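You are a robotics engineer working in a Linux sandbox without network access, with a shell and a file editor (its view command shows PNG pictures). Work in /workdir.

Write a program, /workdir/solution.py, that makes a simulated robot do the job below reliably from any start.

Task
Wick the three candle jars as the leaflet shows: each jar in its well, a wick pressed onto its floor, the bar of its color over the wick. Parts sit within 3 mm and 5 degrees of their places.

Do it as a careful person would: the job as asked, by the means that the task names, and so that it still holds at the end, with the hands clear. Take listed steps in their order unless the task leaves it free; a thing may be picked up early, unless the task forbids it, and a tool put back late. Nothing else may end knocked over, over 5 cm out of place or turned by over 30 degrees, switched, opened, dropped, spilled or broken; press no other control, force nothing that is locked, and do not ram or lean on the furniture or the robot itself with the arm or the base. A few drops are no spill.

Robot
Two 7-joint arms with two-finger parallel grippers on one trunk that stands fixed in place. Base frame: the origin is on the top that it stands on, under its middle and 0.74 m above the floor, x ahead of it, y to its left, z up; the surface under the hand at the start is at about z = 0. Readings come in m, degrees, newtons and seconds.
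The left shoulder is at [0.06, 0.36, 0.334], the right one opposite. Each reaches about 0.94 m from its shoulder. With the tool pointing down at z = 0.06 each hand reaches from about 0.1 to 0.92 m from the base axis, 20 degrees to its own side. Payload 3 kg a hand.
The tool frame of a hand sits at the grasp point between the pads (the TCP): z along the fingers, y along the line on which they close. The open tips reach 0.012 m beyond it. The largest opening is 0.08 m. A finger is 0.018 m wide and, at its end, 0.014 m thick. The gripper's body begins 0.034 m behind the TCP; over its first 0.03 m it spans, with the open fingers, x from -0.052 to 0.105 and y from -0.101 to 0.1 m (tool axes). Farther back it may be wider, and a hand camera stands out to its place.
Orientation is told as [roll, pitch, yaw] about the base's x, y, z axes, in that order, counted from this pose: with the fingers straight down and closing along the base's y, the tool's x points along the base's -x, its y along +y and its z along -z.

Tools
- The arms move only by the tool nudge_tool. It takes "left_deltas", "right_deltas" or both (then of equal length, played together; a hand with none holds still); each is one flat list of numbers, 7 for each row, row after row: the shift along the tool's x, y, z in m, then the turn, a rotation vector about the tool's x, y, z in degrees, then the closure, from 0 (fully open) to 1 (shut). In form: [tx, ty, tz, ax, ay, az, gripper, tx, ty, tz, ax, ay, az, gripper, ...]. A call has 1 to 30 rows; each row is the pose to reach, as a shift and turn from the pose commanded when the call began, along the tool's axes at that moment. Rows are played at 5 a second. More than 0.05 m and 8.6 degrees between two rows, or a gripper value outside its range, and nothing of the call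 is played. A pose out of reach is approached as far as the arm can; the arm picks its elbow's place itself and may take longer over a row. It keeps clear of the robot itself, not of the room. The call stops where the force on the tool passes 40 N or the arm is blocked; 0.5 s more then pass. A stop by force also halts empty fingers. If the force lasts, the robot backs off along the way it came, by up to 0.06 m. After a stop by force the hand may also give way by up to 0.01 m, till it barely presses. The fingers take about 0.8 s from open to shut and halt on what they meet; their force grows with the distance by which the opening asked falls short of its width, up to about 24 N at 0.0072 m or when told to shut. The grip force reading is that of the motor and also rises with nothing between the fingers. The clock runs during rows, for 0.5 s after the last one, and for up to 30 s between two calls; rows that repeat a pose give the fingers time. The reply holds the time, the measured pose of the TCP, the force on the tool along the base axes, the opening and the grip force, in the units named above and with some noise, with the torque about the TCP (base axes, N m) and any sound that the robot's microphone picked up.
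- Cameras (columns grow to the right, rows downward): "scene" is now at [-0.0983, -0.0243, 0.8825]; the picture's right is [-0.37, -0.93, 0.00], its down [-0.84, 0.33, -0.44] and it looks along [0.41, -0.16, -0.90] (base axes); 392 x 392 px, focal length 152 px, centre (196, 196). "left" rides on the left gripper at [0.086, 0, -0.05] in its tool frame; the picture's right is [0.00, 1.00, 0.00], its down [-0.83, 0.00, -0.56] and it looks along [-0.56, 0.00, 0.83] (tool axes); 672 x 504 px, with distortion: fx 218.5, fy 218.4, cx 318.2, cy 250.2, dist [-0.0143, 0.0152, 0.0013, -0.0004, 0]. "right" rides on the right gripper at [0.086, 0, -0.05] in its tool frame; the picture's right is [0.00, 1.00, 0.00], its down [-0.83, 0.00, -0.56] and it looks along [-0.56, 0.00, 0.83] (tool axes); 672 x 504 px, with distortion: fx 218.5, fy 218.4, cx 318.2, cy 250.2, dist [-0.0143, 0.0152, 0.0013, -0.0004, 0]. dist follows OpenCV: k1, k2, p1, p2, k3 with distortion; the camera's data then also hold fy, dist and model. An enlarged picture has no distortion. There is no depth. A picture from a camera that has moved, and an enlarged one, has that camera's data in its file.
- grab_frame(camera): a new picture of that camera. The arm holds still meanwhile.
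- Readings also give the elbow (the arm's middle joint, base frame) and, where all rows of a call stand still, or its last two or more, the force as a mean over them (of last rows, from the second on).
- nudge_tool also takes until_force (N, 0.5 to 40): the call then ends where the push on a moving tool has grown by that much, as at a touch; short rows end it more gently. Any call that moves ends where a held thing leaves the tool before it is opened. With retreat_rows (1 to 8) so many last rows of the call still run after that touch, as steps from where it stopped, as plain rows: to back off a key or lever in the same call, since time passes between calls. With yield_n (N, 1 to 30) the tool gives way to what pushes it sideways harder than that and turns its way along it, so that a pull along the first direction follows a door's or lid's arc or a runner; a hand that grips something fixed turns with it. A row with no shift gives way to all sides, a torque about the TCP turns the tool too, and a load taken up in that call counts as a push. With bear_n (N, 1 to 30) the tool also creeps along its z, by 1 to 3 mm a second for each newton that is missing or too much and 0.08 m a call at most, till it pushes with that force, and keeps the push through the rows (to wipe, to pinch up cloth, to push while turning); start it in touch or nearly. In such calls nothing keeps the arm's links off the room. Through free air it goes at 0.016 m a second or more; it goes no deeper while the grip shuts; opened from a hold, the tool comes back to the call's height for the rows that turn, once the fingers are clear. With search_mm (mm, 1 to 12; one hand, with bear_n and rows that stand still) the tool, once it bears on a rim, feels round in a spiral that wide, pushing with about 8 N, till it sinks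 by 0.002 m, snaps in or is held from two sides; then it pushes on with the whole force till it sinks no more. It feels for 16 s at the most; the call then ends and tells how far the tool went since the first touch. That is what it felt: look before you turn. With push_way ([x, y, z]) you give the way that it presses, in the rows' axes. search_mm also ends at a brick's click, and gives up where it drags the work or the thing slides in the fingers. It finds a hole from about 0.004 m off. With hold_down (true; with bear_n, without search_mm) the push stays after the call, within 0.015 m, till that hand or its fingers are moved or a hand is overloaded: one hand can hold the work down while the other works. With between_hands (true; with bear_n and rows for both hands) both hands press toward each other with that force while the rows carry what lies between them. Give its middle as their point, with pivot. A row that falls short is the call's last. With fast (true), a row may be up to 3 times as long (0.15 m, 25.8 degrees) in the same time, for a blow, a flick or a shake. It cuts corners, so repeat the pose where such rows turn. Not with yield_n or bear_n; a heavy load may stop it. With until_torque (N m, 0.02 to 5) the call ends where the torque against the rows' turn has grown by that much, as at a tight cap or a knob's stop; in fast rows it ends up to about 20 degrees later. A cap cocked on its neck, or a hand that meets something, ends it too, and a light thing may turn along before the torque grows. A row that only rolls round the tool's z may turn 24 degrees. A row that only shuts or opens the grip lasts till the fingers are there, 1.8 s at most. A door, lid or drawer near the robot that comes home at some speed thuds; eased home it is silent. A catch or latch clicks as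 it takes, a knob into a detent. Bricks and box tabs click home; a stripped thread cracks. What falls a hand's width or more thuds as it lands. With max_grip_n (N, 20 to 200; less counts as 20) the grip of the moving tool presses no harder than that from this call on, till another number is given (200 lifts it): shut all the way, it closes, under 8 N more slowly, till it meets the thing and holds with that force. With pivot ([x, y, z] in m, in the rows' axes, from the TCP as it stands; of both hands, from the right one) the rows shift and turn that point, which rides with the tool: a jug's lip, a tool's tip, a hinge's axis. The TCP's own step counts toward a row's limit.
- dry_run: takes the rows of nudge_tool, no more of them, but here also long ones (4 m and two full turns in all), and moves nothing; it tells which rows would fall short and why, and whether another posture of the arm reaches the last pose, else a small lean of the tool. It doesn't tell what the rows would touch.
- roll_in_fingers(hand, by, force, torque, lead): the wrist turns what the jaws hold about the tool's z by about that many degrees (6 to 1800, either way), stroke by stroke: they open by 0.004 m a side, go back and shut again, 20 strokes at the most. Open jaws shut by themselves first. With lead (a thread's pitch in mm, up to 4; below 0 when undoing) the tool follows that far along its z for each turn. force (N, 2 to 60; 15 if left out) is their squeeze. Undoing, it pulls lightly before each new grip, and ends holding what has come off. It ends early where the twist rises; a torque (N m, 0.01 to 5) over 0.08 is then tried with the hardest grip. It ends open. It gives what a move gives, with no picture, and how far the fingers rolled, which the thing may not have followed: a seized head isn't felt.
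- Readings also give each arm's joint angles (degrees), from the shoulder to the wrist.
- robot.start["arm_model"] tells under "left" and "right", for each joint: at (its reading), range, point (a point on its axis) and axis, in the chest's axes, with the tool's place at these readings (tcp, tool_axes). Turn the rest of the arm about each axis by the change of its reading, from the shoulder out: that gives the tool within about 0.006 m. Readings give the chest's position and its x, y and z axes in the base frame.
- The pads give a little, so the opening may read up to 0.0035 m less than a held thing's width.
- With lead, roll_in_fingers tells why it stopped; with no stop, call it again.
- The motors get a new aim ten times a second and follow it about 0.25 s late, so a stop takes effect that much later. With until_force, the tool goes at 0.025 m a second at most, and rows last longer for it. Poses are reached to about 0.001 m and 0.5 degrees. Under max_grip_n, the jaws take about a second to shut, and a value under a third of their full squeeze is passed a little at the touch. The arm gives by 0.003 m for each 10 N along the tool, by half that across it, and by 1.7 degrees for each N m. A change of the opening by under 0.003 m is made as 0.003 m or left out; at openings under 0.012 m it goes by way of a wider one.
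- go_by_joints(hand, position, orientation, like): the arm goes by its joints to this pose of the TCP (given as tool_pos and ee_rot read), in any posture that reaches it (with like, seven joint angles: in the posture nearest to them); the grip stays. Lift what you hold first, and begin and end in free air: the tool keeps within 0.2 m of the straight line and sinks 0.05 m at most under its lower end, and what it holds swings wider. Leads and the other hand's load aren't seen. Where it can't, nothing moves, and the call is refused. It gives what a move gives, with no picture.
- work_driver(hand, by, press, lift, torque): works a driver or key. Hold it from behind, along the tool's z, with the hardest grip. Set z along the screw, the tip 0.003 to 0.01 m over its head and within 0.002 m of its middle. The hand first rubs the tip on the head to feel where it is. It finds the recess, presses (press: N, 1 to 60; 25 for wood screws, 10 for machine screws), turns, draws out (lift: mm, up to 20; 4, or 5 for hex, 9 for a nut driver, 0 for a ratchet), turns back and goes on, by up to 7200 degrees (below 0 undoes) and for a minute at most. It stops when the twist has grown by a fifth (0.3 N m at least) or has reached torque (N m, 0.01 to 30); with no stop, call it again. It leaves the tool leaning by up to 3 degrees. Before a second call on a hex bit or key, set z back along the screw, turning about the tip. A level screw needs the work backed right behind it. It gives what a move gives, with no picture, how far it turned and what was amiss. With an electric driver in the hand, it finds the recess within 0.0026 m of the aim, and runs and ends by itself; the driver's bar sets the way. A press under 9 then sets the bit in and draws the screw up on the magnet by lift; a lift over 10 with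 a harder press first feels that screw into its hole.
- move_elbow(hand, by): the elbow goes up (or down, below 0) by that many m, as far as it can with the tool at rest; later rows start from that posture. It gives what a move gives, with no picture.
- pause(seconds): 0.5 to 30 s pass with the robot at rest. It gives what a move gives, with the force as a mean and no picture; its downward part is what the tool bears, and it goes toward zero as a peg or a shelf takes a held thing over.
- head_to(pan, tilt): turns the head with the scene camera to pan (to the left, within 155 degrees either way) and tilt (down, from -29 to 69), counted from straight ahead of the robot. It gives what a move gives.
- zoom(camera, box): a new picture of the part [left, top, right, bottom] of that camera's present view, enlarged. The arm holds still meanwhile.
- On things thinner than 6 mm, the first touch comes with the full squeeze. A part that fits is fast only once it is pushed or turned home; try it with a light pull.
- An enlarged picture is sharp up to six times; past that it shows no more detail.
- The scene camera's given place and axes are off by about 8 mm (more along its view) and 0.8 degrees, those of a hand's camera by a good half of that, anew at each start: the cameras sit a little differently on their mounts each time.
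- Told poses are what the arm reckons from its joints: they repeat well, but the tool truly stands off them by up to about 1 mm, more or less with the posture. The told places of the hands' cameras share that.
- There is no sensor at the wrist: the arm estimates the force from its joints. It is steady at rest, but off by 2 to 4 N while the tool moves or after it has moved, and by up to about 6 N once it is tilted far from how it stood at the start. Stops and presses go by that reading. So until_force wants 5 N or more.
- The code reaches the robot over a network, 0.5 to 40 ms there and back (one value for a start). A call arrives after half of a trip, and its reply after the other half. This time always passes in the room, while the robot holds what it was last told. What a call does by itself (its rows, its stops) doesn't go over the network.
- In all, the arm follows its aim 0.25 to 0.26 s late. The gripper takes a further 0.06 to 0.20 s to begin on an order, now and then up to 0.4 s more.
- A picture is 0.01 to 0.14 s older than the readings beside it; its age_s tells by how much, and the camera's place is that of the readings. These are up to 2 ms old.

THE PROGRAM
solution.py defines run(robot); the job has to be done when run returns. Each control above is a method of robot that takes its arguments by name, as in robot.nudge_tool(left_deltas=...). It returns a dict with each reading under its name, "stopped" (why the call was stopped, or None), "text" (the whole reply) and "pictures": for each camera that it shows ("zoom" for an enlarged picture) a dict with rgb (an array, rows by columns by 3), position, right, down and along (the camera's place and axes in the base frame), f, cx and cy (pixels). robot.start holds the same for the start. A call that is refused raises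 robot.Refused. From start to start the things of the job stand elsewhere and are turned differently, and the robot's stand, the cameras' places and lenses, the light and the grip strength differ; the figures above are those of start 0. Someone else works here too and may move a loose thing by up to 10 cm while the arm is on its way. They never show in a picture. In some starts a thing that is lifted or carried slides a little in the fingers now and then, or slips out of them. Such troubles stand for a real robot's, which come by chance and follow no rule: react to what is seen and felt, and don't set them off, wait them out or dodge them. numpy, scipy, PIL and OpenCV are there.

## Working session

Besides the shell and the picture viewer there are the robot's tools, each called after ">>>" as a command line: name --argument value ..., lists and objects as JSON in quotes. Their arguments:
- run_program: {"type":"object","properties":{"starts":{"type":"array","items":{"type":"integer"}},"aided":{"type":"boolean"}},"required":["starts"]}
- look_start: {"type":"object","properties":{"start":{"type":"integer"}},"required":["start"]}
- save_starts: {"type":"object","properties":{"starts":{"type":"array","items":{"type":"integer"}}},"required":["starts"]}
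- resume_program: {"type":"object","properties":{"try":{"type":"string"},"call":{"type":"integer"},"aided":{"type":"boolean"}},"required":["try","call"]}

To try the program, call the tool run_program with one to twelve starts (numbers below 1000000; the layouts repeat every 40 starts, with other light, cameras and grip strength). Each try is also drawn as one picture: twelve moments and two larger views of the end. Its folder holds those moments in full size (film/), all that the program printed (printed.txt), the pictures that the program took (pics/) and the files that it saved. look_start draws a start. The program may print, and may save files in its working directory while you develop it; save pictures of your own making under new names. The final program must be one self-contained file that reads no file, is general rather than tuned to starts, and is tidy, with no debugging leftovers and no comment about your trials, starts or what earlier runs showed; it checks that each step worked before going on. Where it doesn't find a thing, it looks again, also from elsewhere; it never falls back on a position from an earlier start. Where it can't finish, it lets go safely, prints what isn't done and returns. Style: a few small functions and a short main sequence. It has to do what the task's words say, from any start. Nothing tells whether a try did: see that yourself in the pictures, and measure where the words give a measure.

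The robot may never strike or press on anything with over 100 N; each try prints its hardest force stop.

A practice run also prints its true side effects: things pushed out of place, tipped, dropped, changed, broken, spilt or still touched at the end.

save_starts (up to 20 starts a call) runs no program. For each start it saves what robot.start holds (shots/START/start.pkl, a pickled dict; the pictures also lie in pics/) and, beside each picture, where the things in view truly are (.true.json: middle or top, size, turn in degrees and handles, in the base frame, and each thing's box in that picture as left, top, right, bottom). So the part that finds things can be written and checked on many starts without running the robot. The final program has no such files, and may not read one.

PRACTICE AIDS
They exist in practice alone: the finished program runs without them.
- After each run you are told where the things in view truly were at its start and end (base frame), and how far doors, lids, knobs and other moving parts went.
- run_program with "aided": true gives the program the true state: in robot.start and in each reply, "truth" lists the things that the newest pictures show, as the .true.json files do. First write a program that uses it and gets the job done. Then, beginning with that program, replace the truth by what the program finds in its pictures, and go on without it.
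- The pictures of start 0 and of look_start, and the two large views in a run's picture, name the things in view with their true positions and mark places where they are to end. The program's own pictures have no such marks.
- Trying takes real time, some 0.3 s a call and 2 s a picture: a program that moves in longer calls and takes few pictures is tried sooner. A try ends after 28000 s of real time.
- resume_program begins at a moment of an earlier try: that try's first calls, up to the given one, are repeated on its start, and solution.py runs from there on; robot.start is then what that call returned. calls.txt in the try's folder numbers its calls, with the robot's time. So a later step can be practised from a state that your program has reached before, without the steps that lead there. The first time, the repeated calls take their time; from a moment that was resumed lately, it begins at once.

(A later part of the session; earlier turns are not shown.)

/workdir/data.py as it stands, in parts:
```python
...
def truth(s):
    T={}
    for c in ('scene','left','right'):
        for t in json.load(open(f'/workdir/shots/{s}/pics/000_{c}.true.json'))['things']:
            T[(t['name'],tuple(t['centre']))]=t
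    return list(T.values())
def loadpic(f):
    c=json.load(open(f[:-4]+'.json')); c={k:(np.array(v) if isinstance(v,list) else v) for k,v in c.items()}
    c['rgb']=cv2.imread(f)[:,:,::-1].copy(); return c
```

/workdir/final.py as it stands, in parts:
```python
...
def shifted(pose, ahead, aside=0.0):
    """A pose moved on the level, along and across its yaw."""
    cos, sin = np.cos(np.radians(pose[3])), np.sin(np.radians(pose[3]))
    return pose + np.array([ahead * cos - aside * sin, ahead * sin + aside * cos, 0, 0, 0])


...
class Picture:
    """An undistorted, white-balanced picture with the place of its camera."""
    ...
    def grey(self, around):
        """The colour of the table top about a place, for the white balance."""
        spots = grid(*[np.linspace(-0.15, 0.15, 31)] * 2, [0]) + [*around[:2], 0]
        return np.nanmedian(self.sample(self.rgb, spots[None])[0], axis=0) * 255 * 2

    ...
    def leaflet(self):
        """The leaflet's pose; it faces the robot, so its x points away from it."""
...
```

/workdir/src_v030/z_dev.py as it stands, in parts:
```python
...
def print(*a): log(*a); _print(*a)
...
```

View /workdir/v.png

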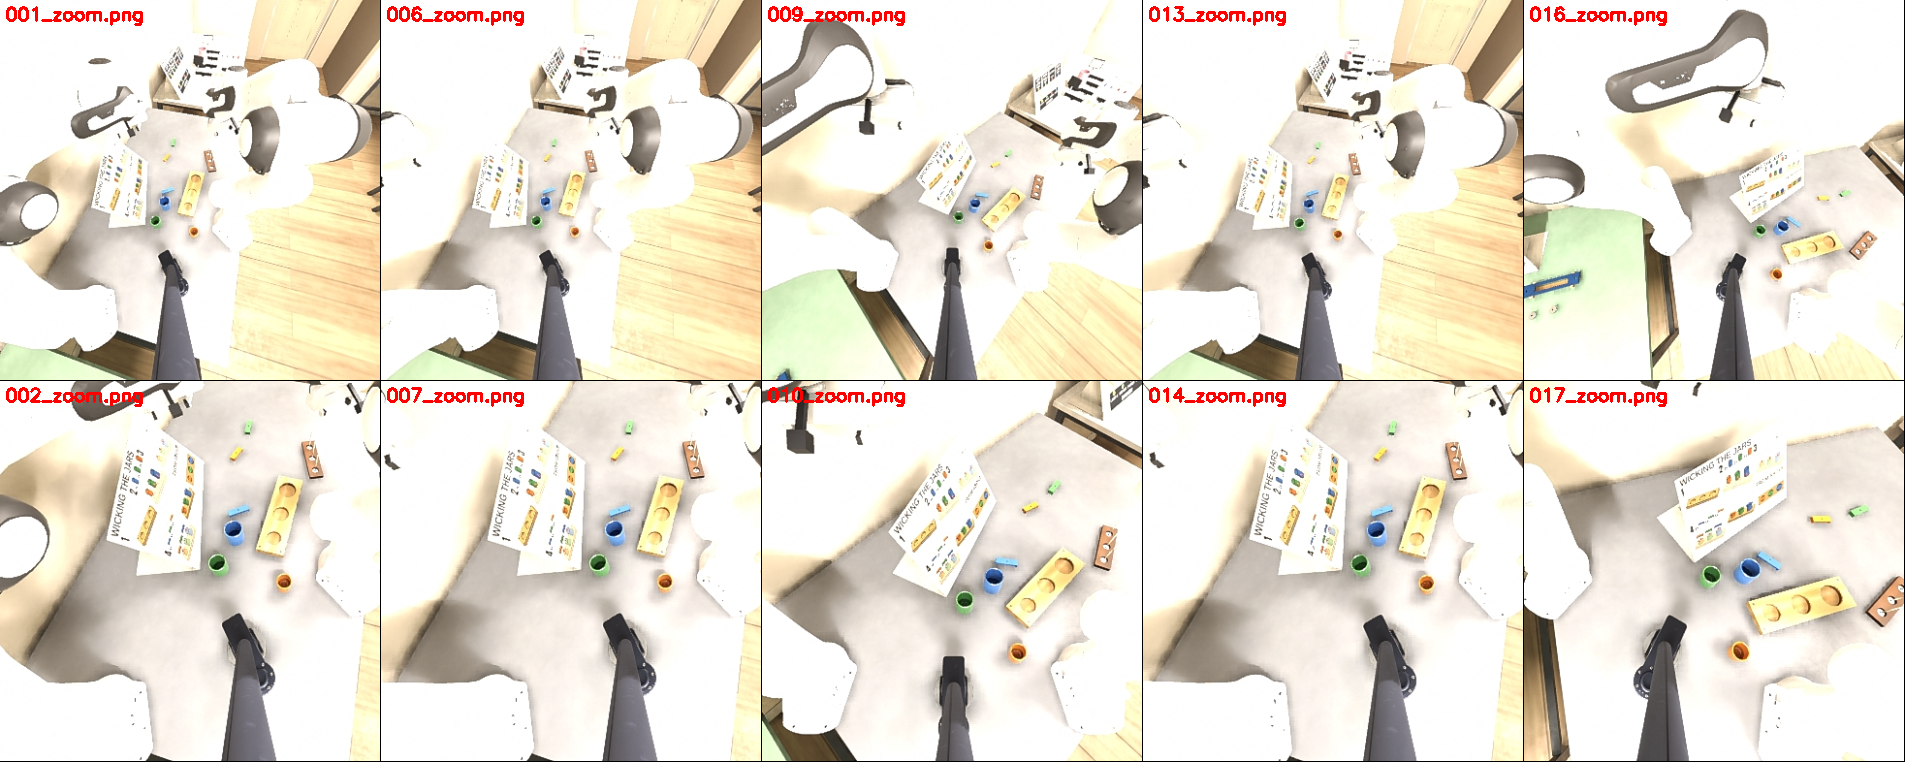

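```bash
cd /workdir && cat data.py; ls shots | wc -l; ls shots | tr '\n' ' '; ls runs | wc -l; nproc; cat runs/034_start1037/pics/007_zoom.json; ls runs/034_start1037; cat src/z_dev.py
```

```text
import json,pickle,numpy as np,glob,cv2,os
def start(s): return pickle.load(open(f'/workdir/shots/{s}/start.pkl','rb'))
def truth(s):
    T={}
    for c in ('scene','left','right'):
        for t in json.load(open(f'/workdir/shots/{s}/pics/000_{c}.true.json'))['things']:
            T[(t['name'],tuple(t['centre']))]=t
    return list(T.values())
def loadpic(f):
    c=json.load(open(f[:-4]+'.json')); c={k:(np.array(v) if isinstance(v,list) else v) for k,v in c.items()}
    c['rgb']=cv2.imread(f)[:,:,::-1].copy(); return c
40
0 1 10 11 12 13 14 15 16 17 18 19 2 20 21 22 23 24 25 26 27 28 29 3 30 31 32 33 34 35 36 37 38 39 4 5 6 7 8 9 134
2
{"position": [-0.0991, -0.0363, 0.8866], "right": [-0.5122, -0.8589, 0.0], "down": [-0.7495, 0.4469, -0.4884], "along": [0.4195, -0.2501, -0.8726], "f": 304.5, "cx": 286.2, "cy": 132.7, "age_s": 0.098}calls.txt
film
film.png
pics
printed.txt
solution.py


# ================= DEV ONLY
import time, pickle, traceback
np.set_printoptions(precision=4, suppress=True, linewidth=220)
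DEV = dict(n=0, truth=[], t=0, bench=None, pics={})
class Spy:
    def __init__(s, r): s.r = r; s.start = r.start; s.Refused = r.Refused
    def __getattr__(s, k):
        f = getattr(s.r, k)
        def g(**kw):
            d = f(**kw); DEV['n'] += 1
            if 'time_s' in d: DEV['t'] = d['time_s']
            if d.get('truth') and k == 'zoom': DEV['truth'] = d['truth']
            extra = [l for l in d['text'].split('\n') if 'heard' in l]
            if k == 'nudge_tool':
                side = 'left' if 'left_deltas' in kw else 'right'
                if d['stopped'] or extra:
                    log('  nudge', {a: b for a, b in kw.items() if 'deltas' not in a}, d[side + '_tool_pos'], d[side + '_ee_rot'], 'w', d[side + '_grip_width'], 'F', d[side + '_wrist_force'], extra, (d['stopped'] or '').split('): ')[-1][:40])
            if k == 'go_by_joints': log('BY JOINTS', d[kw['hand'] + '_joint angles'])
            if k == 'dry_run' and 'short' in d['text']: log('  dry', d['text'][:200].replace('\n', ' '))
            if k == 'zoom':
                b = DEV['bench']
                DEV['pics'][DEV['n']] = dict(truth=d.get('truth'), cor=b.arm.camera.correction if b and b.arm else None, white=b.arm.camera.white if b and b.arm else None, at=b.arm.at if b and b.arm else None, hold=b.hold if b else None, held=b.held.name if b and b.held else None, tray=b.tray if b else None)
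            return d
        return g
_print = print
def log(*a):
    with open('log.txt', 'a') as f: _print(f"[{DEV['n']} {DEV['t']:.0f}s]", *a, file=f)
def print(*a): log(*a); _print(*a)
def true_of(th, pose):
    nm = {'jar': th.colour + ' candle jar', 'bar': th.colour + ' centering bar', 'wick': 'wick', 'holder': 'wick holder'}[th.kind]
    c = [t for t in DEV['truth'] if t['name'] == nm]
    if not c or pose is None: return ''
    mid = apply(frame(pose), [[0, 0, th.shape.height / 2]])[0]
    t = min(c, key=lambda t: np.linalg.norm(t['centre'] - mid))
    return f"e{np.round((mid - t['centre']) * 1000, 1)}" + ('' if th.is_round else f"y{wrap(pose[3] - t['yaw'] - 90, 180):.1f}") + (f" TILT {t['tilt']}" if t['tilt'] else '')
def wrapf(name, after, before=None):
    f = globals()[name]
    def g(*a, **k):
        if before: before(*a)
        r = f(*a, **k); after(r, *a); return r
    globals()[name] = g
LAST = {}
def wrapm(cls, name):
    f = getattr(cls, name)
    def g(*a, **k):
        r = f(*a, **k); LAST[name] = r; return r
    setattr(cls, name, g)
for m in ('fit', 'fit_held', 'search', 'leaflet'): wrapm(Picture, m)
wrapf('choose_arm', lambda r, b: log('tray', LAST['search'], 'leaflet', LAST['leaflet']))
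def _cal(r, b):
    c = b.arm.camera.correction; sc = apply(frame(b.tray), SCREWS)
    res = np.array([np.linalg.norm(p.pixels(sc[i], p.told @ c) - q) * np.linalg.norm(p.told[:3, 3] - sc[i]) / p.f * 1000 for p, i, q in b.sightings])
    log('calib', c[:3, 3], Rotation.from_matrix(c[:3, :3]).as_rotvec(degrees=True), 'tray', b.tray, 'leaflet', b.leaflet, 'res mm', np.round(res, 1))
wrapf('calibrate', _cal)
wrapf('orient_tray', lambda r, b: log('tray', b.tray))
wrapf('survey', lambda r, b: log('survey', b.arm.pose[:3], ' | '.join(f"{t.name} {true_of(t, t.pose)}" for t in r if not t.done)))
wrapf('approach', lambda r, b, p, g, goal: log('grip', p.name, r, 'polar', b.arm.polar(r), 'merit', b.merit(r, g.opening, [p])))
wrapf('take', lambda r, b, p, g, *_: log('taken', p.name, p.pose, 'score %.2f' % LAST['fit'][1], true_of(p, p.pose), 'w', b.arm.width, 'hold', pose_of(b.hold)))
wrapf('check_hold', lambda r, b: log('hold slide', LAST['fit_held'][0], 'score %.2f' % LAST['fit_held'][1], true_of(b.held, pose_of(b.arm.at @ b.hold)), 'at', b.arm.pose))
wrapf('seat', lambda r, b, goal: log('seated, off mm', np.round((pose_of(b.arm.at @ b.hold) - goal)[:3] * 1000, 1)))
wrapf('is_home', lambda r, b, p: log('HOME' if r else 'NOT HOME', p.name, 'off mm', np.round((LAST['fit'][0] - b.home(p))[:4] * [1000, 1000, 1000, 1], 1), 'score %.2f' % LAST['fit'][1], true_of(p, p.pose)))
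wrapf('put_down', lambda r, b: log('put down', b.arm.pose))
wrapf('sighted', lambda r, b, p: log('sighted' if r is not None else 'NOT SIGHTED', p.name, 'score %.2f' % LAST['fit'][1]))
wrapf('tray_shift', lambda r, b: log('tray shift', r[:2] * 1000))
wrapf('attempt', lambda r, b, p: p.done or log('attempt open', p.name, b.least_room))
wrapf('lay_out', lambda r, b, p: log('made room', p.pose))
wrapf('fit_tumbled', lambda r, *a: LAST.update(tumbled=r[1], views=len(a[0])))
wrapf('examine', lambda r, b, p, near: log('examined', r, p.name, p.pose, 'views %d score %.2f' % (LAST['views'], LAST['tumbled']), true_of(p, p.pose)))
wrapf('stands_in_jar', lambda r, b, p: log('in jar', r, p.pose, 'score %.2f' % LAST['fit'][1], true_of(p, p.pose)))
DROP = {}
_follow = Arm.follow
def follow(s, poses, **o):
    b = DEV['bench']; import sys
    if b.held and b.held.name in DROP and sys._getframe(1).f_code.co_name == 'travel' and sys._getframe(3).f_code.co_name == 'set_part':
        back, up, tilt = DROP.pop(b.held.name)
        d = np.array([apart(q, poses[-1]) for q in poses]); k = max(1, int(np.argmax(d < back + 0.03)))
        at = poses[k] + (poses[-1] - poses[k]) * [1, 1, 0, 0, 0] * max(0, 1 - back / max(d[k], 1e-3)); at[2] += up; at[4] += tilt
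        if tilt: at[2] = up
        _follow(s, poses[:k]); _follow(s, line(pose_of(s.aim), at, 0.02)); s.opening = 0.08; at = pose_of(s.aim); _follow(s, [at, at, at]); s.go(raised(at, 0.08)); s.fingers(0)
        log('DROPPED', b.held.name, at); s.stopped = 'dropped'; b.hold = frame([0, 0, -0.08, 0, 0]) @ b.hold; b.hold = np.linalg.inv(s.at) @ frame([*at[:2], 0, at[3], 0]); return False
    r = _follow(s, poses, **o)
    if not r and not s.stopped: log('FELL SHORT', s.pose, 'of', poses[-1], s.joints)
    DEV['j3'] = max(DEV.get('j3', 0), abs(s.joints[2])); DEV['j5'] = max(DEV.get('j5', 0), abs(s.joints[4]))
    return r
Arm.follow = follow
_set_all = set_all
def set_all(b, parts):
    if parts is b.jars or not ONLY_JARS: _set_all(b, parts)
ONLY_JARS = False
_B = Bench.__init__
def _init(s, r): _B(s, r); DEV['bench'] = s
Bench.__init__ = _init
_run = run
def run(robot):
    t = time.time()
    try: _run(Spy(robot))
    finally:
        pickle.dump(DEV['pics'], open('pics.pkl', 'wb')); log('end real %.0f s, cpu %.0f s' % (time.time() - t, time.process_time()), 'j3', DEV.get('j3'), 'j5', DEV.get('j5'))
```

```bash
cd /workdir && sed -n 330,663p src/d_task.py
```

```text
    """See how a part that is astray stands, leans or lies near a pose; tell whether it is there."""
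    middle, is_wick = part.shape.box(near, 0).mean(0), part.kind == "wick"
    pictures = views(bench, middle, 0.1 if is_wick else 0.055)
    places = grid(middle[:1], middle[1:2], [middle[2], middle[2], 0.01, 0.04, 0.07])
    if is_wick and pictures:
        places = cream_places(pictures, middle)
        places = places[clearance(places[:, None], bench.obstacles([part])) > 0.003][:300]
    highest = TRAY_TOP if is_wick or len(pictures) < 2 else 0.08
    pose, score = fit_tumbled(pictures, (part.patch, part.tumbled), places, highest)
    if score > (0.45 if is_wick else 0.55):
        pose = mouth_up(pictures, part.shape, pose) if part.kind == "jar" and abs(pose[4]) > 60 else pose
        part.pose, part.astray = pose * [1, 1, pose[2] > 0.004, 1, 0] if abs(pose[4]) < 5 else pose, False
    return not part.astray


def stands_in_jar(bench, wick):
    """Whether a look from above shows a wick that is astray standing loose in its jar."""
    home = bench.home(wick)
    bench.overlook(home, 0.14)
    pose, score = bench.arm.look(wick.shape.box(home, 0.02)).fit(wick.shape, home, [0.012, 0.012, 0, 0, 0])
    if score > 0.55:
        wick.pose, wick.astray = pose, False
    return not wick.astray


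def find_again(bench, part):
    """After a mishap, see where the part is now."""
    home, part.astray, part.out_of_socket = bench.home(part), True, part.kind == "wick"
    bench.arm.unwind()
    if part.kind == "wick":
        places = (part.pose, home, bench.holder.pose)
        if not (stands_in_jar(bench, part) or any(examine(bench, part, near) for near in places)):
            raise Trouble(f"not found: {part.name}")
    elif apart(part.pose, home) > 0.02 or not (is_home(bench, part) or examine(bench, part, home)):
        find(bench, [part])


# ---------------------------------------------------------------- handling

def company(bench, part, at):
    """The things that the hand may come close to when it has this part at a pose."""
    on_its_jar = part.kind != "jar" and apart(at, bench.home(part)) < 0.01
    return [part] + [other for other in bench.parts if other.done and on_its_jar]


def grips(bench, part, grasp, goal=None):
    """The poses to grip a part from, so that it can also be set down at the goal; best first, and the best merit."""
    poses = grasp.poses(part.pose)
    merits = bench.merit(poses, grasp.opening, company(bench, part, part.pose))
    if goal is not None:
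        putting = bench.merit(grasp.poses(goal), grasp.opening, company(bench, part, goal)).max(1, keepdims=True)
        merits = np.minimum(merits, putting) * 0.9 + np.maximum(merits, putting) * 0.1
    best = poses.reshape(-1, 5)[np.argsort(-merits.ravel())[:np.sum(merits > bench.least_room)]]
    tries = [sum(apart(pose, old) < 0.008 and abs(wrap(pose[3] - old[3])) < 20 for old in bench.grips_tried)
             for pose in best]
    return best[np.argsort(tries, kind="stable")], merits.max()


def nearest(poses, pose):
    misses = poses.reshape(-1, 5) - pose
    misses[:, 3] = wrap(misses[:, 3])
    return pose + misses[np.argmin(abs(misses) @ [500, 500, 0, 1, 1])]


def sighted(bench, part):
    """The pose that a close picture shows for a part; None if it is not where it was."""
    pose, score = part.measure(bench.arm.look(part.corners(0.008)), part.pose, 0.002)
    return pose if score > (0.3 if part.pose[4] else 0.45) and apart(pose, part.pose) < 0.004 else None


def approach(bench, part, grasp, goal):
    """Hover over a part until two fresh looks agree with the plan; give the pose to grip it from."""
    bench.arm.opening = grasp.opening
    for _ in range(4):
        grip = bench.travel(grips(bench, part, grasp, goal)[0], above=0.06)
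        if part not in survey(bench):
            find(bench, [part])
            continue
        grip = nearest(grasp.poses(part.pose), grip)
        room = bench.merit(grip, grasp.opening, company(bench, part, part.pose))
        if (apart(grip, bench.arm.pose) < 0.012 and room > bench.least_room - 0.002
                and bench.arm.go(raised(grip, 0.05)) and sighted(bench, part) is not None):
            return grip
    raise Trouble(f"the {part.name} does not keep its place")


def take(bench, part, grasp, goal=None):
    """Grip a part and lift it."""
    arm, grip = bench.arm, approach(bench, part, grasp, goal)
    bench.grips_tried.append(grip)
    if not arm.go(grip, 0.01, until_force=7):
        raise Trouble(f"the hand met something on its way down to the {part.name}")
    pose = sighted(bench, part)
    if pose is None:
        raise Trouble(f"the {part.name} is not between the fingers")
    grip = nearest(grasp.poses(pose), grip)
    arm.settle(grip)
    arm.fingers(0)
    bench.held, bench.grasp, bench.hold = part, grasp, grasp.hold(np.linalg.inv(frame(pose)) @ arm.at, part.is_round)
    check_grip(bench)
    bench.taken_from = part.pose
    arm.go(raised(grip, 0.03), 0.015)
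    check_grip(bench)


def check_grip(bench):
    bench.held.pose = pose_of(bench.arm.at @ bench.hold)
    if not bench.holds():
        raise Trouble(f"the {bench.held.name} is not in the fingers")


def check_hold(bench):
    """See how the held part sits in the fingers now."""
    check_grip(bench)
    part, within = bench.held, bench.arm.at @ bench.hold
    slide, score = bench.arm.look(part.corners(0.012)).fit_held(part.shape, within, bench.grasp.height)
    if score < 0.5:
        raise Trouble(f"the {part.name} is not to be seen in the fingers")
    bench.hold = bench.hold @ frame(slide)


def holding_at(bench, goal, height=0.0):
    """The hand's pose that has the held part at a height over the goal."""
    return pose_of(frame(raised(goal, height)) @ np.linalg.inv(bench.hold))


def carry(bench, goals, height):
    """Bring the held part over the best of these poses, and tell which it was."""
    hands = holding_at(bench, goals)
    merits = bench.merit(hands, bench.grasp.opening, company(bench, bench.held, goals[0]))
    hand = bench.travel(hands[np.argsort(-merits)[:np.sum(merits > bench.least_room - ENOUGH_ROOM)]], above=height)
    check_grip(bench)
    return goals[np.argmin(abs(hands - hand).sum(1))]


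def touch_down(bench, goal):
    """Lower the held part till it is felt to stand; give its height over the goal."""
    arm = bench.arm
    if arm.go(holding_at(bench, goal, 0.004), 0.004, until_force=7):
        arm.go(holding_at(bench, goal, -0.008), 0.0015, until_force=6)
    check_grip(bench)
    return bench.held.pose[2] - goal[2]


def press(arm):
    """Press a wick that touches the floor, until its tab is heard to take."""
    for force in (10, 15, 22):
        if "snap" not in arm.text:
            arm.go(raised(arm.pose, -0.008), 0.0015, until_force=force)
    return "snap" in arm.text


def seat(bench, home):
    """Line the held part up with its seat and lower it in; where it catches, try a little to each side."""
    arm, part = bench.arm, bench.held
    close, home = 0.014 if part.kind == "wick" else part.entry + 0.005, home + tray_shift(bench)
    for ahead, aside in ((0, 0), (0.0012, 0), (-0.0006, 0.001), (-0.0006, -0.001)):
        goal = shifted(home, ahead, aside)
        check_hold(bench)
        arm.go(holding_at(bench, goal, part.entry + 0.01))
        arm.go(holding_at(bench, goal, close), 0.01, until_force=6)
        check_hold(bench)
        arm.settle(holding_at(bench, goal, close))
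        height = touch_down(bench, goal)
        if height < 0.012 and press(arm) if part.kind == "wick" else height < 0.004:
            return
        arm.go(holding_at(bench, goal, part.entry + 0.014))
    raise Trouble(f"the {part.name} does not go home")


def let_go(bench, rise):
    bench.arm.fingers(max(bench.arm.opening, bench.arm.width + 0.013) if bench.held else bench.arm.opening)
    bench.held = None
    bench.arm.go(raised(bench.arm.pose, rise), 0.015)


def is_home(bench, part):
    """Whether a close picture shows a jar or a bar within its tolerance."""
    home = bench.home(part) + tray_shift(bench)
    pose, score = part.measure(bench.arm.look(part.shape.box(home, 0.01)), home, 0.002)
    part.done = score > 0.75 and apart(pose, home) < 0.003 and abs(pose[3] - home[3]) < 5
    if part.done:
        part.pose, part.astray = pose, False
    return part.done


def set_part(bench, part):
    """Take a part, seat it in the tray and see that it is there; a wick has been heard to stick by then."""
    home, turns = bench.home(part), grid([0], [0], [0], range(0, 360, 15 if part.is_round else 180), [0])
    take(bench, part, part.grasps[0], home)
    seat(bench, carry(bench, home + turns, part.entry + (0.012 if part.kind == "jar" else 0.016)))
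    let_go(bench, part.entry + 0.012 if part.kind == "bar" else 0.05)
    if part.kind == "wick":
        part.pose, part.done = home, True
    elif not is_home(bench, part):
        raise Trouble(f"the {part.name} is not in its place")


def best_lean(bench):
    """The tilt to put the held part down at: the nearest to upright from which it tips onto its foot or its side."""
    if bench.grasp.stance[4]:
        return bench.grasp.stance[4]
    turn, tilt = holding_at(bench, np.zeros(5))[3:]
    tilts = sorted((swing - tilt) * (1 if abs(turn) < 135 else -1) for swing in SWING[bench.held.kind])
    lean = np.clip(0, *tilts)
    return np.clip(np.sign(lean) * 90 * ((abs(lean) + 64) // 90), *tilts)


def free_spots(bench, lean):
    """Poses on the open table where the held part can be put at a lean and be taken again with ease; nearest first."""
    arm, part, later, stance = bench.arm, bench.held, bench.filled(), 90 * round(lean / 90)
    spots = arm.unpolar(grid(np.arange(0.3, 0.56, 0.035), np.arange(-30, 90, 6) * -arm.sign,
                             [part.shape.resting(lean)], range(0, 360, 45), [lean]))
    spots = spots[clearance(apply(frame(spots), part.shape.surface), bench.obstacles()) > 0.035]
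    spots = spots[bench.merit(holding_at(bench, spots, 0.004), bench.grasp.opening) > 0.007]
    for grasp, spot in itertools.product(part.grasps, sorted(spots, key=lambda spot: apart(spot, part.pose))):
        resting = [*spot[:2], part.shape.resting(stance), spot[3], stance]
        if later.merit(grasp.poses(resting), grasp.opening).max() > 0.011:
            yield spot


def put_down(bench):
    """Put the held part on the open table, or else back where it was."""
    spots = list(itertools.islice(free_spots(bench, best_lean(bench)), 0, 42, 3))
    for goals in filter(len, (spots, [bench.taken_from])):
        with contextlib.suppress(NoRoom):
            goal = raised(carry(bench, raised(np.array(goals), 0.004), 0.026), -0.004)
            touch_down(bench, goal)
            bench.held.pose = goal
            return let_go(bench, 0.06)
    raise Trouble(f"there is no room to put the {bench.held.name} down")


def lay_out(bench, part):
    """Take a hemmed-in or toppled part any way that there is room for, and put it in the open."""
    for grasp in sorted(part.grasps[1:], key=lambda grasp: -min(grips(bench, part, grasp)[1], 0.006)):
        with contextlib.suppress(NoRoom):
            take(bench, part, grasp)
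            break
    else:
        raise NoRoom(f"there is no room to take the {part.name}")
    put_down(bench)
    if part.pose[4] or part.kind == "wick":
        find_again(bench, part)


def recover(bench):
    """After a mishap: put down what is still in the fingers, and get the hand clear."""
    if bench.holds():
        try:
            return put_down(bench)
        except Trouble:
            if bench.holds():
                bench.arm.go(raised(bench.arm.pose, -0.2), 0.004, until_force=6)
    if bench.held:
        bench.held.pose = bench.held.pose * [1, 1, 0, 1, 0]
    let_go(bench, 0.06)


def free_hemmed_bars(bench):
    """Lay out the bars that could hardly be taken once the tray is filled."""
    for bar in bench.bars:
        now, later = (max(grips(state, bar, grasp)[1] for grasp in bar.grasps) for state in (bench, bench.filled()))
        if later < 0.007 and now > later + 0.001:
            try:
                lay_out(bench, bar)
            except Trouble:
                recover(bench)
                find_again(bench, bar)


def attempt(bench, part):
    """One try at a part; where the hand has no room for it, make room or ask for less."""
    try:
        set_part(bench, part)
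        bench.least_room = ENOUGH_ROOM
    except NoRoom:
        with contextlib.suppress(NoRoom):
            if not bench.held and (part.tries % 2 or grips(bench, part, part.grasps[0])[1] < 0.011):
                return lay_out(bench, part)
        bench.least_room = max(bench.least_room - 0.002, -ENOUGH_ROOM)
        if bench.held:
            raise


def set_all(bench, parts):
    """Bring each of these parts to its place, with fresh tries after a mishap; jars that have room go first."""
    def promise(part):
        room = grips(bench, part, part.grasps[0], bench.home(part))[1] if part.kind == "jar" else 0
        return np.clip(room, 0, 0.007) - 0.003 * (part.tries // 3)

    while not all(part.done for part in parts):
        part = max((part for part in parts if not part.done), key=promise)
        if part.tries > 11:
            raise Trouble(f"too many mishaps with the {part.name}")
        try:
            attempt(bench, part)
        except (Trouble, bench.robot.Refused) as trouble:
            print(f"Trying again: {trouble}.")
            recover(bench)
            find_again(bench, part)
        part.tries += 1


def check_bars(bench):
    """Look at the bars once more, and set anew any that has been turned or shifted."""
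    for bar in bench.bars:
        bench.overlook(bar.pose, 0.15)
        if not is_home(bench, bar):
            find_again(bench, bar)
    set_all(bench, bench.bars)


def give_up(bench, reason):
    """Tell what is not done, and let go safely."""
    print(f"Stopped: {reason}. Not done:", ", ".join(part.name for part in bench.parts if not part.done))
    if bench.arm:
        with contextlib.suppress(Trouble, bench.robot.Refused):
            recover(bench)


def run(robot):
    bench = Bench(robot)
    try:
        choose_arm(bench)
        learn_table(bench)
        free_hemmed_bars(bench)
        for parts in (bench.jars, bench.wicks, bench.bars):
            set_all(bench, parts)
        check_bars(bench)
    except (Trouble, robot.Refused) as trouble:
        return give_up(bench, trouble)
    bench.arm.go(raised(bench.arm.pose, 0.08))
    print("All three jars are wicked.")
```

```bash
cd /workdir && cat > t53.py <<'E'
import sys,glob,pickle,numpy as np,os
from data import *
import final as S
from multiprocessing import Pool
def true_leaflet(s):
    t=[t for t in truth(s%40) if t['name']=='leaflet']
    return t[0] if t else None
def job(r):
    s=int(r.split('start')[-1]); fs=sorted(glob.glob(r+'/pics/*_zoom.png'),key=lambda f:int(f.split('/')[-1].split('_')[0]))
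    if len(fs)<4: return
    a,b=loadpic(fs[2]),loadpic(fs[3])
    if a['rgb'].shape[:2]!=(392,392) or b['rgb'].shape[:2]!=(392,392): return
    white=S.Picture(a).grey([.3,0]); p=S.Picture(b,white); pose,sc=p.leaflet(); t=true_leaflet(s)
    return r,np.round(white/2),round(float(sc),2),np.round(pose,3),t and (t['centre'],t['yaw'])
if __name__=='__main__':
    rs=sorted(glob.glob('runs/03[1-4]_start*'))
    with Pool(2) as P:
        for x in P.imap(job,rs):
            if x:
                r,w,sc,pose,t=x
                mid=S.shifted(pose,0.08)
                print(r[5:],w,sc,np.round((mid[:2]-t[0][:2])*1000),round(pose[3],1),t[1],flush=True)
E
time python3 t53.py
```

```text
031_start1012 [111. 111. 108.] 0.66 [2. 2.] -56.3 -147.0
031_start1013 [119. 115. 108.] 0.59 [17. 26.] -51.7 -142.0
031_start1014 [106. 107. 104.] 0.65 [  1. -17.] 51.8 -38.0
031_start1015 [141. 138. 134.] 0.63 [-6. -1.] 51.3 -39.0
031_start1016 [114. 111. 104.] 0.66 [-21. -21.] 51.1 -40.0
031_start1017 [112. 114. 115.] 0.57 [-39.   6.] -43.7 -134.0
031_start1018 [110. 106. 100.] 0.58 [  5. -18.] 42.6 -46.0
031_start1019 [106. 104. 101.] 0.63 [ -0. -35.] 56.1 -34.0
031_start1020 [114. 113. 107.] 0.56 [-11.   0.] 42.9 -47.0
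031_start1021 [106. 106. 102.] 0.65 [-6. -9.] 43.8 -46.0
031_start1022 [124. 120. 110.] 0.65 [-13. -25.] 50.2 -39.0
031_start1023 [126. 125. 120.] 0.55 [28. 30.] -35.8 -126.0
032_start1024 [108. 106. 101.] 0.64 [-2. -8.] 38.7 -51.0
032_start1025 [105.  99.  94.] 0.64 [  9. -14.] 52.8 -36.0
032_start1026 [116. 115. 112.] 0.62 [-10.  -5.] 38.9 -50.0
032_start1027 [116. 110. 103.] 0.69 [16. -2.] 41.1 -48.0
032_start1028 [100.  98.  93.] 0.64 [-20. -18.] 50.5 -40.0
032_start1029 [124. 120. 112.] 0.62 [-11.  -3.] 39.1 -50.0
032_start1030 [108. 109. 107.] 0.64 [ 4. -7.] 48.8 -41.0
032_start1031 [125. 122. 115.] 0.69 [ -5. -20.] 34.1 -56.0
032_start1032 [118. 115. 107.] 0.6 [ 16. -13.] 61.4 -28.0
032_start1033 [116. 115. 111.] 0.61 [-18.  -3.] 50.5 -40.0
032_start1034 [117. 116. 114.] 0.65 [-4.  3.] -43.8 -134.0
032_start1035 [113. 109. 105.] 0.55 [  6. -19.] 36.6 -53.0
033_start1000 [123. 119. 114.] 0.64 [-30. -17.] 42.7 -48.0
033_start1001 [119. 113. 104.] 0.62 [33.  6.] -38.6 -128.0
033_start1002 [116. 111. 105.] 0.63 [  6. -14.] 37.5 -52.0
033_start1003 [121. 117. 113.] 0.64 [ 2. -7.] 32.1 -57.0
033_start1004 [118. 114. 108.] 0.66 [ -8. -25.] 59.4 -29.0
033_start1005 [117. 116. 112.] 0.72 [ 1. -0.] 54.2 -36.0
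033_start1006 [122. 121. 118.] 0.56 [-6. 28.] -30.9 -121.0
033_start1007 [112. 108. 102.] 0.58 [  0. -11.] 57.9 -31.0
033_start1008 [126. 120. 115.] 0.57 [-27. -22.] 47.8 -42.0
033_start1009 [105. 121. 125.] 0.63 [ -2. -23.] 51.7 -37.0
033_start1010 [118. 112. 103.] 0.59 [-37. -31.] 61.1 -29.0
033_start1011 [109. 109. 107.] 0.68 [ -9. -13.] 50.5 -40.0
034_start1036 [108. 113. 114.] 0.57 [-26.  -8.] 45.6 -44.0
034_start1037 [222. 215. 207.] 0.17 [-30.  82.] -49.2 -25.0
034_start1038 [124. 121. 114.] 0.71 [-28.  -2.] 36.4 -54.0
034_start1039 [117. 108.  97.] 0.64 [-6. -3.] 42.4 -48.0
real	0m36.299s
user	1m0.852s
sys	0m9.216s
```

>>> save_starts --starts '[1037,2000,2001,2002,2003,2004,2005,2006,2007,2008,2009,2010,2011,2012,2013,2014,2015,2016,2017,2018]'

```text
shots/1037: start.pkl, pics/000_scene.true.json, pics/000_right.true.json, pics/000_left.true.json
shots/2000: start.pkl, pics/000_scene.true.json, pics/000_right.true.json, pics/000_left.true.json
shots/2001: start.pkl, pics/000_scene.true.json, pics/000_right.true.json, pics/000_left.true.json
shots/2002: start.pkl, pics/000_scene.true.json, pics/000_right.true.json, pics/000_left.true.json
shots/2003: start.pkl, pics/000_scene.true.json, pics/000_right.true.json, pics/000_left.true.json
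shots/2004: start.pkl, pics/000_scene.true.json, pics/000_right.true.json, pics/000_left.true.json
shots/2005: start.pkl, pics/000_scene.true.json, pics/000_right.true.json, pics/000_left.true.json
shots/2006: start.pkl, pics/000_scene.true.json, pics/000_right.true.json, pics/000_left.true.json
shots/2007: start.pkl, pics/000_scene.true.json, pics/000_right.true.json, pics/000_left.true.json
shots/2008: start.pkl, pics/000_scene.true.json, pics/000_right.true.json, pics/000_left.true.json
shots/2009: start.pkl, pics/000_scene.true.json, pics/000_right.true.json, pics/000_left.true.json
shots/2010: start.pkl, pics/000_scene.true.json, pics/000_right.true.json, pics/000_left.true.json
shots/2011: start.pkl, pics/000_scene.true.json, pics/000_right.true.json, pics/000_left.true.json
shots/2012: start.pkl, pics/000_scene.true.json, pics/000_right.true.json, pics/000_left.true.json
shots/2013: start.pkl, pics/000_scene.true.json, pics/000_right.true.json, pics/000_left.true.json
shots/2014: start.pkl, pics/000_scene.true.json, pics/000_right.true.json, pics/000_left.true.json
shots/2015: start.pkl, pics/000_scene.true.json, pics/000_right.true.json, pics/000_left.true.json
shots/2016: start.pkl, pics/000_scene.true.json, pics/000_right.true.json, pics/000_left.true.json
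shots/2017: start.pkl, pics/000_scene.true.json, pics/000_right.true.json, pics/000_left.true.json
shots/2018: start.pkl, pics/000_scene.true.json, pics/000_right.true.json, pics/000_left.true.json
```

```bash
cd /workdir; cat > t54.py <<'E'
import sys,glob,numpy as np,cv2
from data import *
import final as S
rows=[]
for r in sorted(glob.glob('runs/*_start*'))+sorted(glob.glob('shots/*'),key=lambda f:int(f.split('/')[1])):
    out=[]
    for c in ('scene','left','right'):
        f=f'{r}/pics/000_{c}.png'
        if not os.path.exists(f): break
        d=loadpic(f); p=S.Picture(d)
        g=p.grey([.3,0] if c=='scene' else d['position'][:2])/2
        im=d['rgb'].astype(np.float32).mean(2)
        noise=np.median(abs(im-cv2.blur(im,(3,3))))
        out.append((g,noise,(d['rgb'].min(2)>250).mean()))
    else:
        rows.append((r,out))
import pickle; pickle.dump(rows,open('greys.pkl','wb'))
for k,c in enumerate(('scene','left','right')):
    g=np.array([o[k][0].mean() for r,o in rows]); 
    print(c,len(g),np.nanpercentile(g,[0,1,5,25,50,75,95,99,100]).round())
    for i in list(np.argsort(g)[:4])+list(np.argsort(-g)[:6]): print('   ',rows[i][0],rows[i][1][k][0].round(),round(float(rows[i][1][k][1]),2),round(rows[i][1][k][2],2))
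E
python3 t54.py 2>&1 | grep -v Warn
```

```text
scene 192 [ 95.  95.  99. 105. 109. 117. 124. 143. 214.]
    runs/014_start3 [99. 95. 91.] 0.59 0.0
    runs/018_start3 [99. 95. 91.] 0.59 0.0
    runs/026_start3 [99. 95. 91.] 0.59 0.0
    runs/025_start3 [99. 95. 91.] 0.59 0.0
    shots/1037 [221. 214. 207.] 0.44 0.39
    runs/034_start1037 [221. 214. 207.] 0.44 0.39
    runs/031_start1015 [139. 136. 132.] 0.59 0.05
    runs/031_start1023 [128. 127. 122.] 0.7 0.02
    runs/030_start13 [116. 129. 131.] 0.85 0.01
    shots/13 [116. 129. 131.] 0.85 0.01
left 192 [ 89.  90. 107. 126. 137. 157. 182. 194. 197.]
    runs/031_start1020 [100.  90.  78.] 0.41 0.0
    runs/014_start9 [93. 90. 87.] 0.74 0.0
    runs/018_start9 [93. 90. 87.] 0.74 0.0
    shots/9 [93. 90. 87.] 0.74 0.0
    runs/027_start29 [208. 199. 184.] 1.22 0.0
    shots/29 [208. 199. 184.] 1.22 0.0
    shots/8 [210. 193. 179.] 0.59 0.0
    runs/014_start8 [210. 193. 179.] 0.59 0.0
    runs/023_start15 [209. 194. 173.] 1.26 0.0
    shots/15 [209. 194. 173.] 1.26 0.0
right 192 [104. 108. 108. 122. 129. 138. 161. 189. 200.]
    shots/0 [113. 106.  95.] 0.78 0.0
    runs/031_start1021 [111. 106. 100.] 0.67 0.0
    runs/002_start1 [110. 108. 105.] 1.41 0.0
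    runs/014_start1 [110. 108. 105.] 1.33 0.0
    runs/031_start1012 [199. 204. 198.] 1.3 0.0
    shots/2012 [204. 195. 179.] 0.44 0.0
    runs/031_start1013 [189. 192. 184.] 0.74 0.0
    shots/2013 [187. 177. 163.] 0.56 0.0
    runs/015_start23 [188. 176. 162.] 0.52 0.0
    shots/23 [188. 176. 162.] 0.52 0.0
```

```bash
cd /workdir; python3 - <<'E'
import cv2,numpy as np
rows=[]
for s in (1037,37):
    ims=[cv2.imread(f'shots/{s}/pics/000_{c}.png') for c in ('scene','left','right')]
    ims=[cv2.resize(i,None,fx=400/i.shape[0],fy=400/i.shape[0],interpolation=cv2.INTER_AREA) for i in ims]
    rows.append(np.hstack(ims))
cv2.imwrite('v.png',np.vstack(rows))
E
```

```text
(no output)
```

View /workdir/v.png

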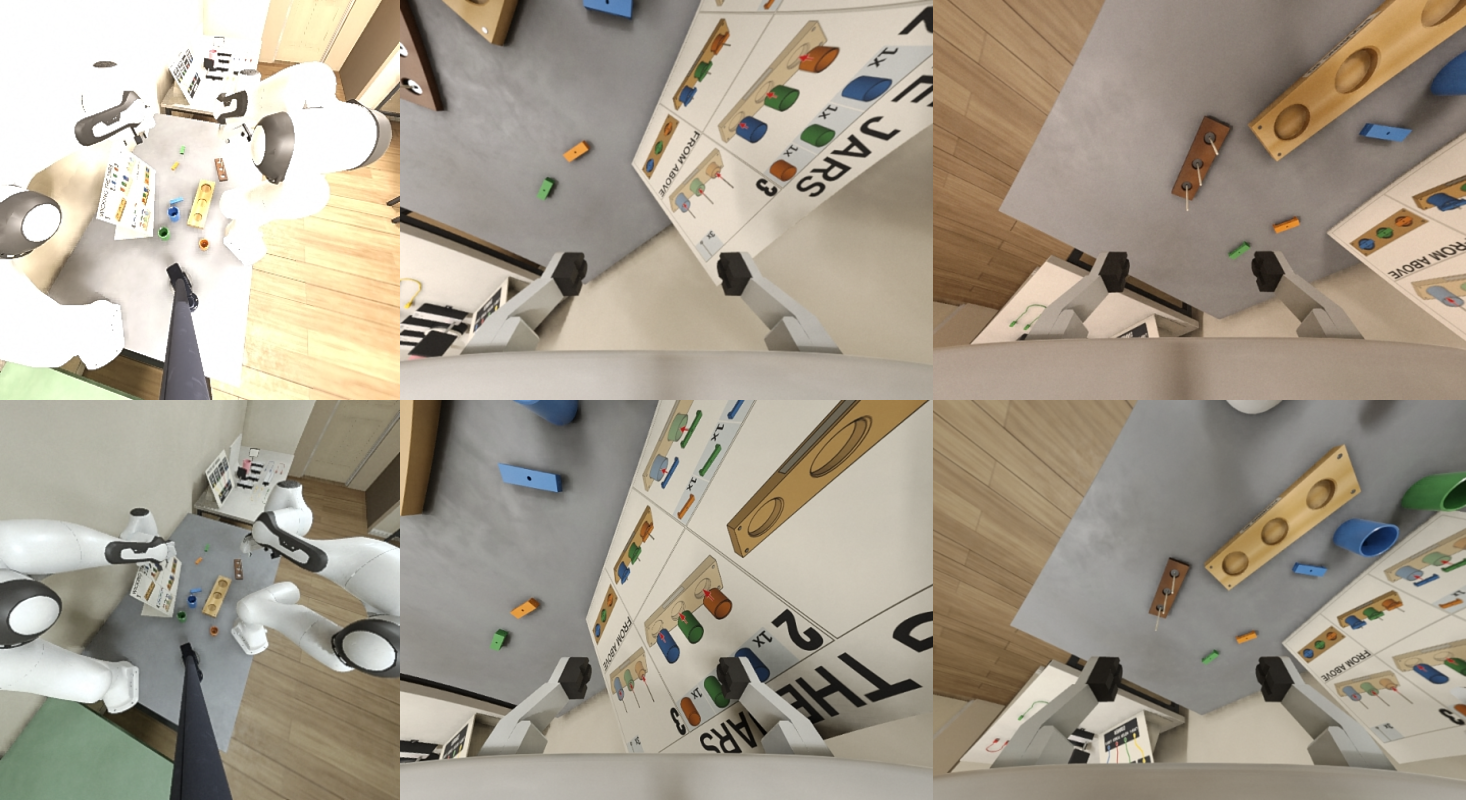

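>>> save_starts --starts '[2019,2020,2021,2022,2023,2024,2025,2026,2027,2028,2029,2030,2031,2032,2033,2034,2035,2036,2037,2038]'

```text
shots/2019: start.pkl, pics/000_scene.true.json, pics/000_right.true.json, pics/000_left.true.json
shots/2020: start.pkl, pics/000_scene.true.json, pics/000_right.true.json, pics/000_left.true.json
shots/2021: start.pkl, pics/000_scene.true.json, pics/000_right.true.json, pics/000_left.true.json
shots/2022: start.pkl, pics/000_scene.true.json, pics/000_right.true.json, pics/000_left.true.json
shots/2023: start.pkl, pics/000_scene.true.json, pics/000_right.true.json, pics/000_left.true.json
shots/2024: start.pkl, pics/000_scene.true.json, pics/000_right.true.json, pics/000_left.true.json
shots/2025: start.pkl, pics/000_scene.true.json, pics/000_right.true.json, pics/000_left.true.json
shots/2026: start.pkl, pics/000_scene.true.json, pics/000_right.true.json, pics/000_left.true.json
shots/2027: start.pkl, pics/000_scene.true.json, pics/000_right.true.json, pics/000_left.true.json
shots/2028: start.pkl, pics/000_scene.true.json, pics/000_right.true.json, pics/000_left.true.json
shots/2029: start.pkl, pics/000_scene.true.json, pics/000_right.true.json, pics/000_left.true.json
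shots/2030: start.pkl, pics/000_scene.true.json, pics/000_right.true.json, pics/000_left.true.json
shots/2031: start.pkl, pics/000_scene.true.json, pics/000_right.true.json, pics/000_left.true.json
shots/2032: start.pkl, pics/000_scene.true.json, pics/000_right.true.json, pics/000_left.true.json
shots/2033: start.pkl, pics/000_scene.true.json, pics/000_right.true.json, pics/000_left.true.json
shots/2034: start.pkl, pics/000_scene.true.json, pics/000_right.true.json, pics/000_left.true.json
shots/2035: start.pkl, pics/000_scene.true.json, pics/000_right.true.json, pics/000_left.true.json
shots/2036: start.pkl, pics/000_scene.true.json, pics/000_right.true.json, pics/000_left.true.json
shots/2037: start.pkl, pics/000_scene.true.json, pics/000_right.true.json, pics/000_left.true.json
shots/2038: start.pkl, pics/000_scene.true.json, pics/000_right.true.json, pics/000_left.true.json
```

>>> save_starts --starts '[2039,2040,2041,2042,2043,2044,2045,2046,2047,2048,2049,2050,2051,2052,2053,2054,2055,2056,2057,2058]'

```text
shots/2039: start.pkl, pics/000_scene.true.json, pics/000_right.true.json, pics/000_left.true.json
shots/2040: start.pkl, pics/000_scene.true.json, pics/000_right.true.json, pics/000_left.true.json
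shots/2041: start.pkl, pics/000_scene.true.json, pics/000_right.true.json, pics/000_left.true.json
shots/2042: start.pkl, pics/000_scene.true.json, pics/000_right.true.json, pics/000_left.true.json
shots/2043: start.pkl, pics/000_scene.true.json, pics/000_right.true.json, pics/000_left.true.json
shots/2044: start.pkl, pics/000_scene.true.json, pics/000_right.true.json, pics/000_left.true.json
shots/2045: start.pkl, pics/000_scene.true.json, pics/000_right.true.json, pics/000_left.true.json
shots/2046: start.pkl, pics/000_scene.true.json, pics/000_right.true.json, pics/000_left.true.json
shots/2047: start.pkl, pics/000_scene.true.json, pics/000_right.true.json, pics/000_left.true.json
shots/2048: start.pkl, pics/000_scene.true.json, pics/000_right.true.json, pics/000_left.true.json
shots/2049: start.pkl, pics/000_scene.true.json, pics/000_right.true.json, pics/000_left.true.json
shots/2050: start.pkl, pics/000_scene.true.json, pics/000_right.true.json, pics/000_left.true.json
shots/2051: start.pkl, pics/000_scene.true.json, pics/000_right.true.json, pics/000_left.true.json
shots/2052: start.pkl, pics/000_scene.true.json, pics/000_right.true.json, pics/000_left.true.json
shots/2053: start.pkl, pics/000_scene.true.json, pics/000_right.true.json, pics/000_left.true.json
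shots/2054: start.pkl, pics/000_scene.true.json, pics/000_right.true.json, pics/000_left.true.json
shots/2055: start.pkl, pics/000_scene.true.json, pics/000_right.true.json, pics/000_left.true.json
shots/2056: start.pkl, pics/000_scene.true.json, pics/000_right.true.json, pics/000_left.true.json
shots/2057: start.pkl, pics/000_scene.true.json, pics/000_right.true.json, pics/000_left.true.json
shots/2058: start.pkl, pics/000_scene.true.json, pics/000_right.true.json, pics/000_left.true.json
```

>>> save_starts --starts '[2059,2060,2061,2062,2063,2064,2065,2066,2067,2068,2069,2070,2071,2072,2073,2074,2075,2076,2077,2078]'

```text
shots/2059: start.pkl, pics/000_scene.true.json, pics/000_right.true.json, pics/000_left.true.json
shots/2060: start.pkl, pics/000_scene.true.json, pics/000_right.true.json, pics/000_left.true.json
shots/2061: start.pkl, pics/000_scene.true.json, pics/000_right.true.json, pics/000_left.true.json
shots/2062: start.pkl, pics/000_scene.true.json, pics/000_right.true.json, pics/000_left.true.json
shots/2063: start.pkl, pics/000_scene.true.json, pics/000_right.true.json, pics/000_left.true.json
shots/2064: start.pkl, pics/000_scene.true.json, pics/000_right.true.json, pics/000_left.true.json
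shots/2065: start.pkl, pics/000_scene.true.json, pics/000_right.true.json, pics/000_left.true.json
shots/2066: start.pkl, pics/000_scene.true.json, pics/000_right.true.json, pics/000_left.true.json
shots/2067: start.pkl, pics/000_scene.true.json, pics/000_right.true.json, pics/000_left.true.json
shots/2068: start.pkl, pics/000_scene.true.json, pics/000_right.true.json, pics/000_left.true.json
shots/2069: start.pkl, pics/000_scene.true.json, pics/000_right.true.json, pics/000_left.true.json
shots/2070: start.pkl, pics/000_scene.true.json, pics/000_right.true.json, pics/000_left.true.json
shots/2071: start.pkl, pics/000_scene.true.json, pics/000_right.true.json, pics/000_left.true.json
shots/2072: start.pkl, pics/000_scene.true.json, pics/000_right.true.json, pics/000_left.true.json
shots/2073: start.pkl, pics/000_scene.true.json, pics/000_right.true.json, pics/000_left.true.json
shots/2074: start.pkl, pics/000_scene.true.json, pics/000_right.true.json, pics/000_left.true.json
shots/2075: start.pkl, pics/000_scene.true.json, pics/000_right.true.json, pics/000_left.true.json
shots/2076: start.pkl, pics/000_scene.true.json, pics/000_right.true.json, pics/000_left.true.json
shots/2077: start.pkl, pics/000_scene.true.json, pics/000_right.true.json, pics/000_left.true.json
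shots/2078: start.pkl, pics/000_scene.true.json, pics/000_right.true.json, pics/000_left.true.json
```

>>> save_starts --starts '[2079,2080,2081,2082,2083,2084,2085,2086,2087,2088,2089,2090,2091,2092,2093,2094,2095,2096,2097,2098]'

```text
shots/2079: start.pkl, pics/000_scene.true.json, pics/000_right.true.json, pics/000_left.true.json
shots/2080: start.pkl, pics/000_scene.true.json, pics/000_right.true.json, pics/000_left.true.json
shots/2081: start.pkl, pics/000_scene.true.json, pics/000_right.true.json, pics/000_left.true.json
shots/2082: start.pkl, pics/000_scene.true.json, pics/000_right.true.json, pics/000_left.true.json
shots/2083: start.pkl, pics/000_scene.true.json, pics/000_right.true.json, pics/000_left.true.json
shots/2084: start.pkl, pics/000_scene.true.json, pics/000_right.true.json, pics/000_left.true.json
shots/2085: start.pkl, pics/000_scene.true.json, pics/000_right.true.json, pics/000_left.true.json
shots/2086: start.pkl, pics/000_scene.true.json, pics/000_right.true.json, pics/000_left.true.json
shots/2087: start.pkl, pics/000_scene.true.json, pics/000_right.true.json, pics/000_left.true.json
shots/2088: start.pkl, pics/000_scene.true.json, pics/000_right.true.json, pics/000_left.true.json
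shots/2089: start.pkl, pics/000_scene.true.json, pics/000_right.true.json, pics/000_left.true.json
shots/2090: start.pkl, pics/000_scene.true.json, pics/000_right.true.json, pics/000_left.true.json
shots/2091: start.pkl, pics/000_scene.true.json, pics/000_right.true.json, pics/000_left.true.json
shots/2092: start.pkl, pics/000_scene.true.json, pics/000_right.true.json, pics/000_left.true.json
shots/2093: start.pkl, pics/000_scene.true.json, pics/000_right.true.json, pics/000_left.true.json
shots/2094: start.pkl, pics/000_scene.true.json, pics/000_right.true.json, pics/000_left.true.json
shots/2095: start.pkl, pics/000_scene.true.json, pics/000_right.true.json, pics/000_left.true.json
shots/2096: start.pkl, pics/000_scene.true.json, pics/000_right.true.json, pics/000_left.true.json
shots/2097: start.pkl, pics/000_scene.true.json, pics/000_right.true.json, pics/000_left.true.json
shots/2098: start.pkl, pics/000_scene.true.json, pics/000_right.true.json, pics/000_left.true.json
```

>>> save_starts --starts '[2099,2100,2101,2102,2103,2104,2105,2106,2107,2108,2109,2110,2111,2112,2113,2114,2115,2116,2117,2118]'

```text
shots/2099: start.pkl, pics/000_scene.true.json, pics/000_right.true.json, pics/000_left.true.json
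shots/2100: start.pkl, pics/000_scene.true.json, pics/000_right.true.json, pics/000_left.true.json
shots/2101: start.pkl, pics/000_scene.true.json, pics/000_right.true.json, pics/000_left.true.json
shots/2102: start.pkl, pics/000_scene.true.json, pics/000_right.true.json, pics/000_left.true.json
shots/2103: start.pkl, pics/000_scene.true.json, pics/000_right.true.json, pics/000_left.true.json
shots/2104: start.pkl, pics/000_scene.true.json, pics/000_right.true.json, pics/000_left.true.json
shots/2105: start.pkl, pics/000_scene.true.json, pics/000_right.true.json, pics/000_left.true.json
shots/2106: start.pkl, pics/000_scene.true.json, pics/000_right.true.json, pics/000_left.true.json
shots/2107: start.pkl, pics/000_scene.true.json, pics/000_right.true.json, pics/000_left.true.json
shots/2108: start.pkl, pics/000_scene.true.json, pics/000_right.true.json, pics/000_left.true.json
shots/2109: start.pkl, pics/000_scene.true.json, pics/000_right.true.json, pics/000_left.true.json
shots/2110: start.pkl, pics/000_scene.true.json, pics/000_right.true.json, pics/000_left.true.json
shots/2111: start.pkl, pics/000_scene.true.json, pics/000_right.true.json, pics/000_left.true.json
shots/2112: start.pkl, pics/000_scene.true.json, pics/000_right.true.json, pics/000_left.true.json
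shots/2113: start.pkl, pics/000_scene.true.json, pics/000_right.true.json, pics/000_left.true.json
shots/2114: start.pkl, pics/000_scene.true.json, pics/000_right.true.json, pics/000_left.true.json
shots/2115: start.pkl, pics/000_scene.true.json, pics/000_right.true.json, pics/000_left.true.json
shots/2116: start.pkl, pics/000_scene.true.json, pics/000_right.true.json, pics/000_left.true.json
shots/2117: start.pkl, pics/000_scene.true.json, pics/000_right.true.json, pics/000_left.true.json
shots/2118: start.pkl, pics/000_scene.true.json, pics/000_right.true.json, pics/000_left.true.json
```

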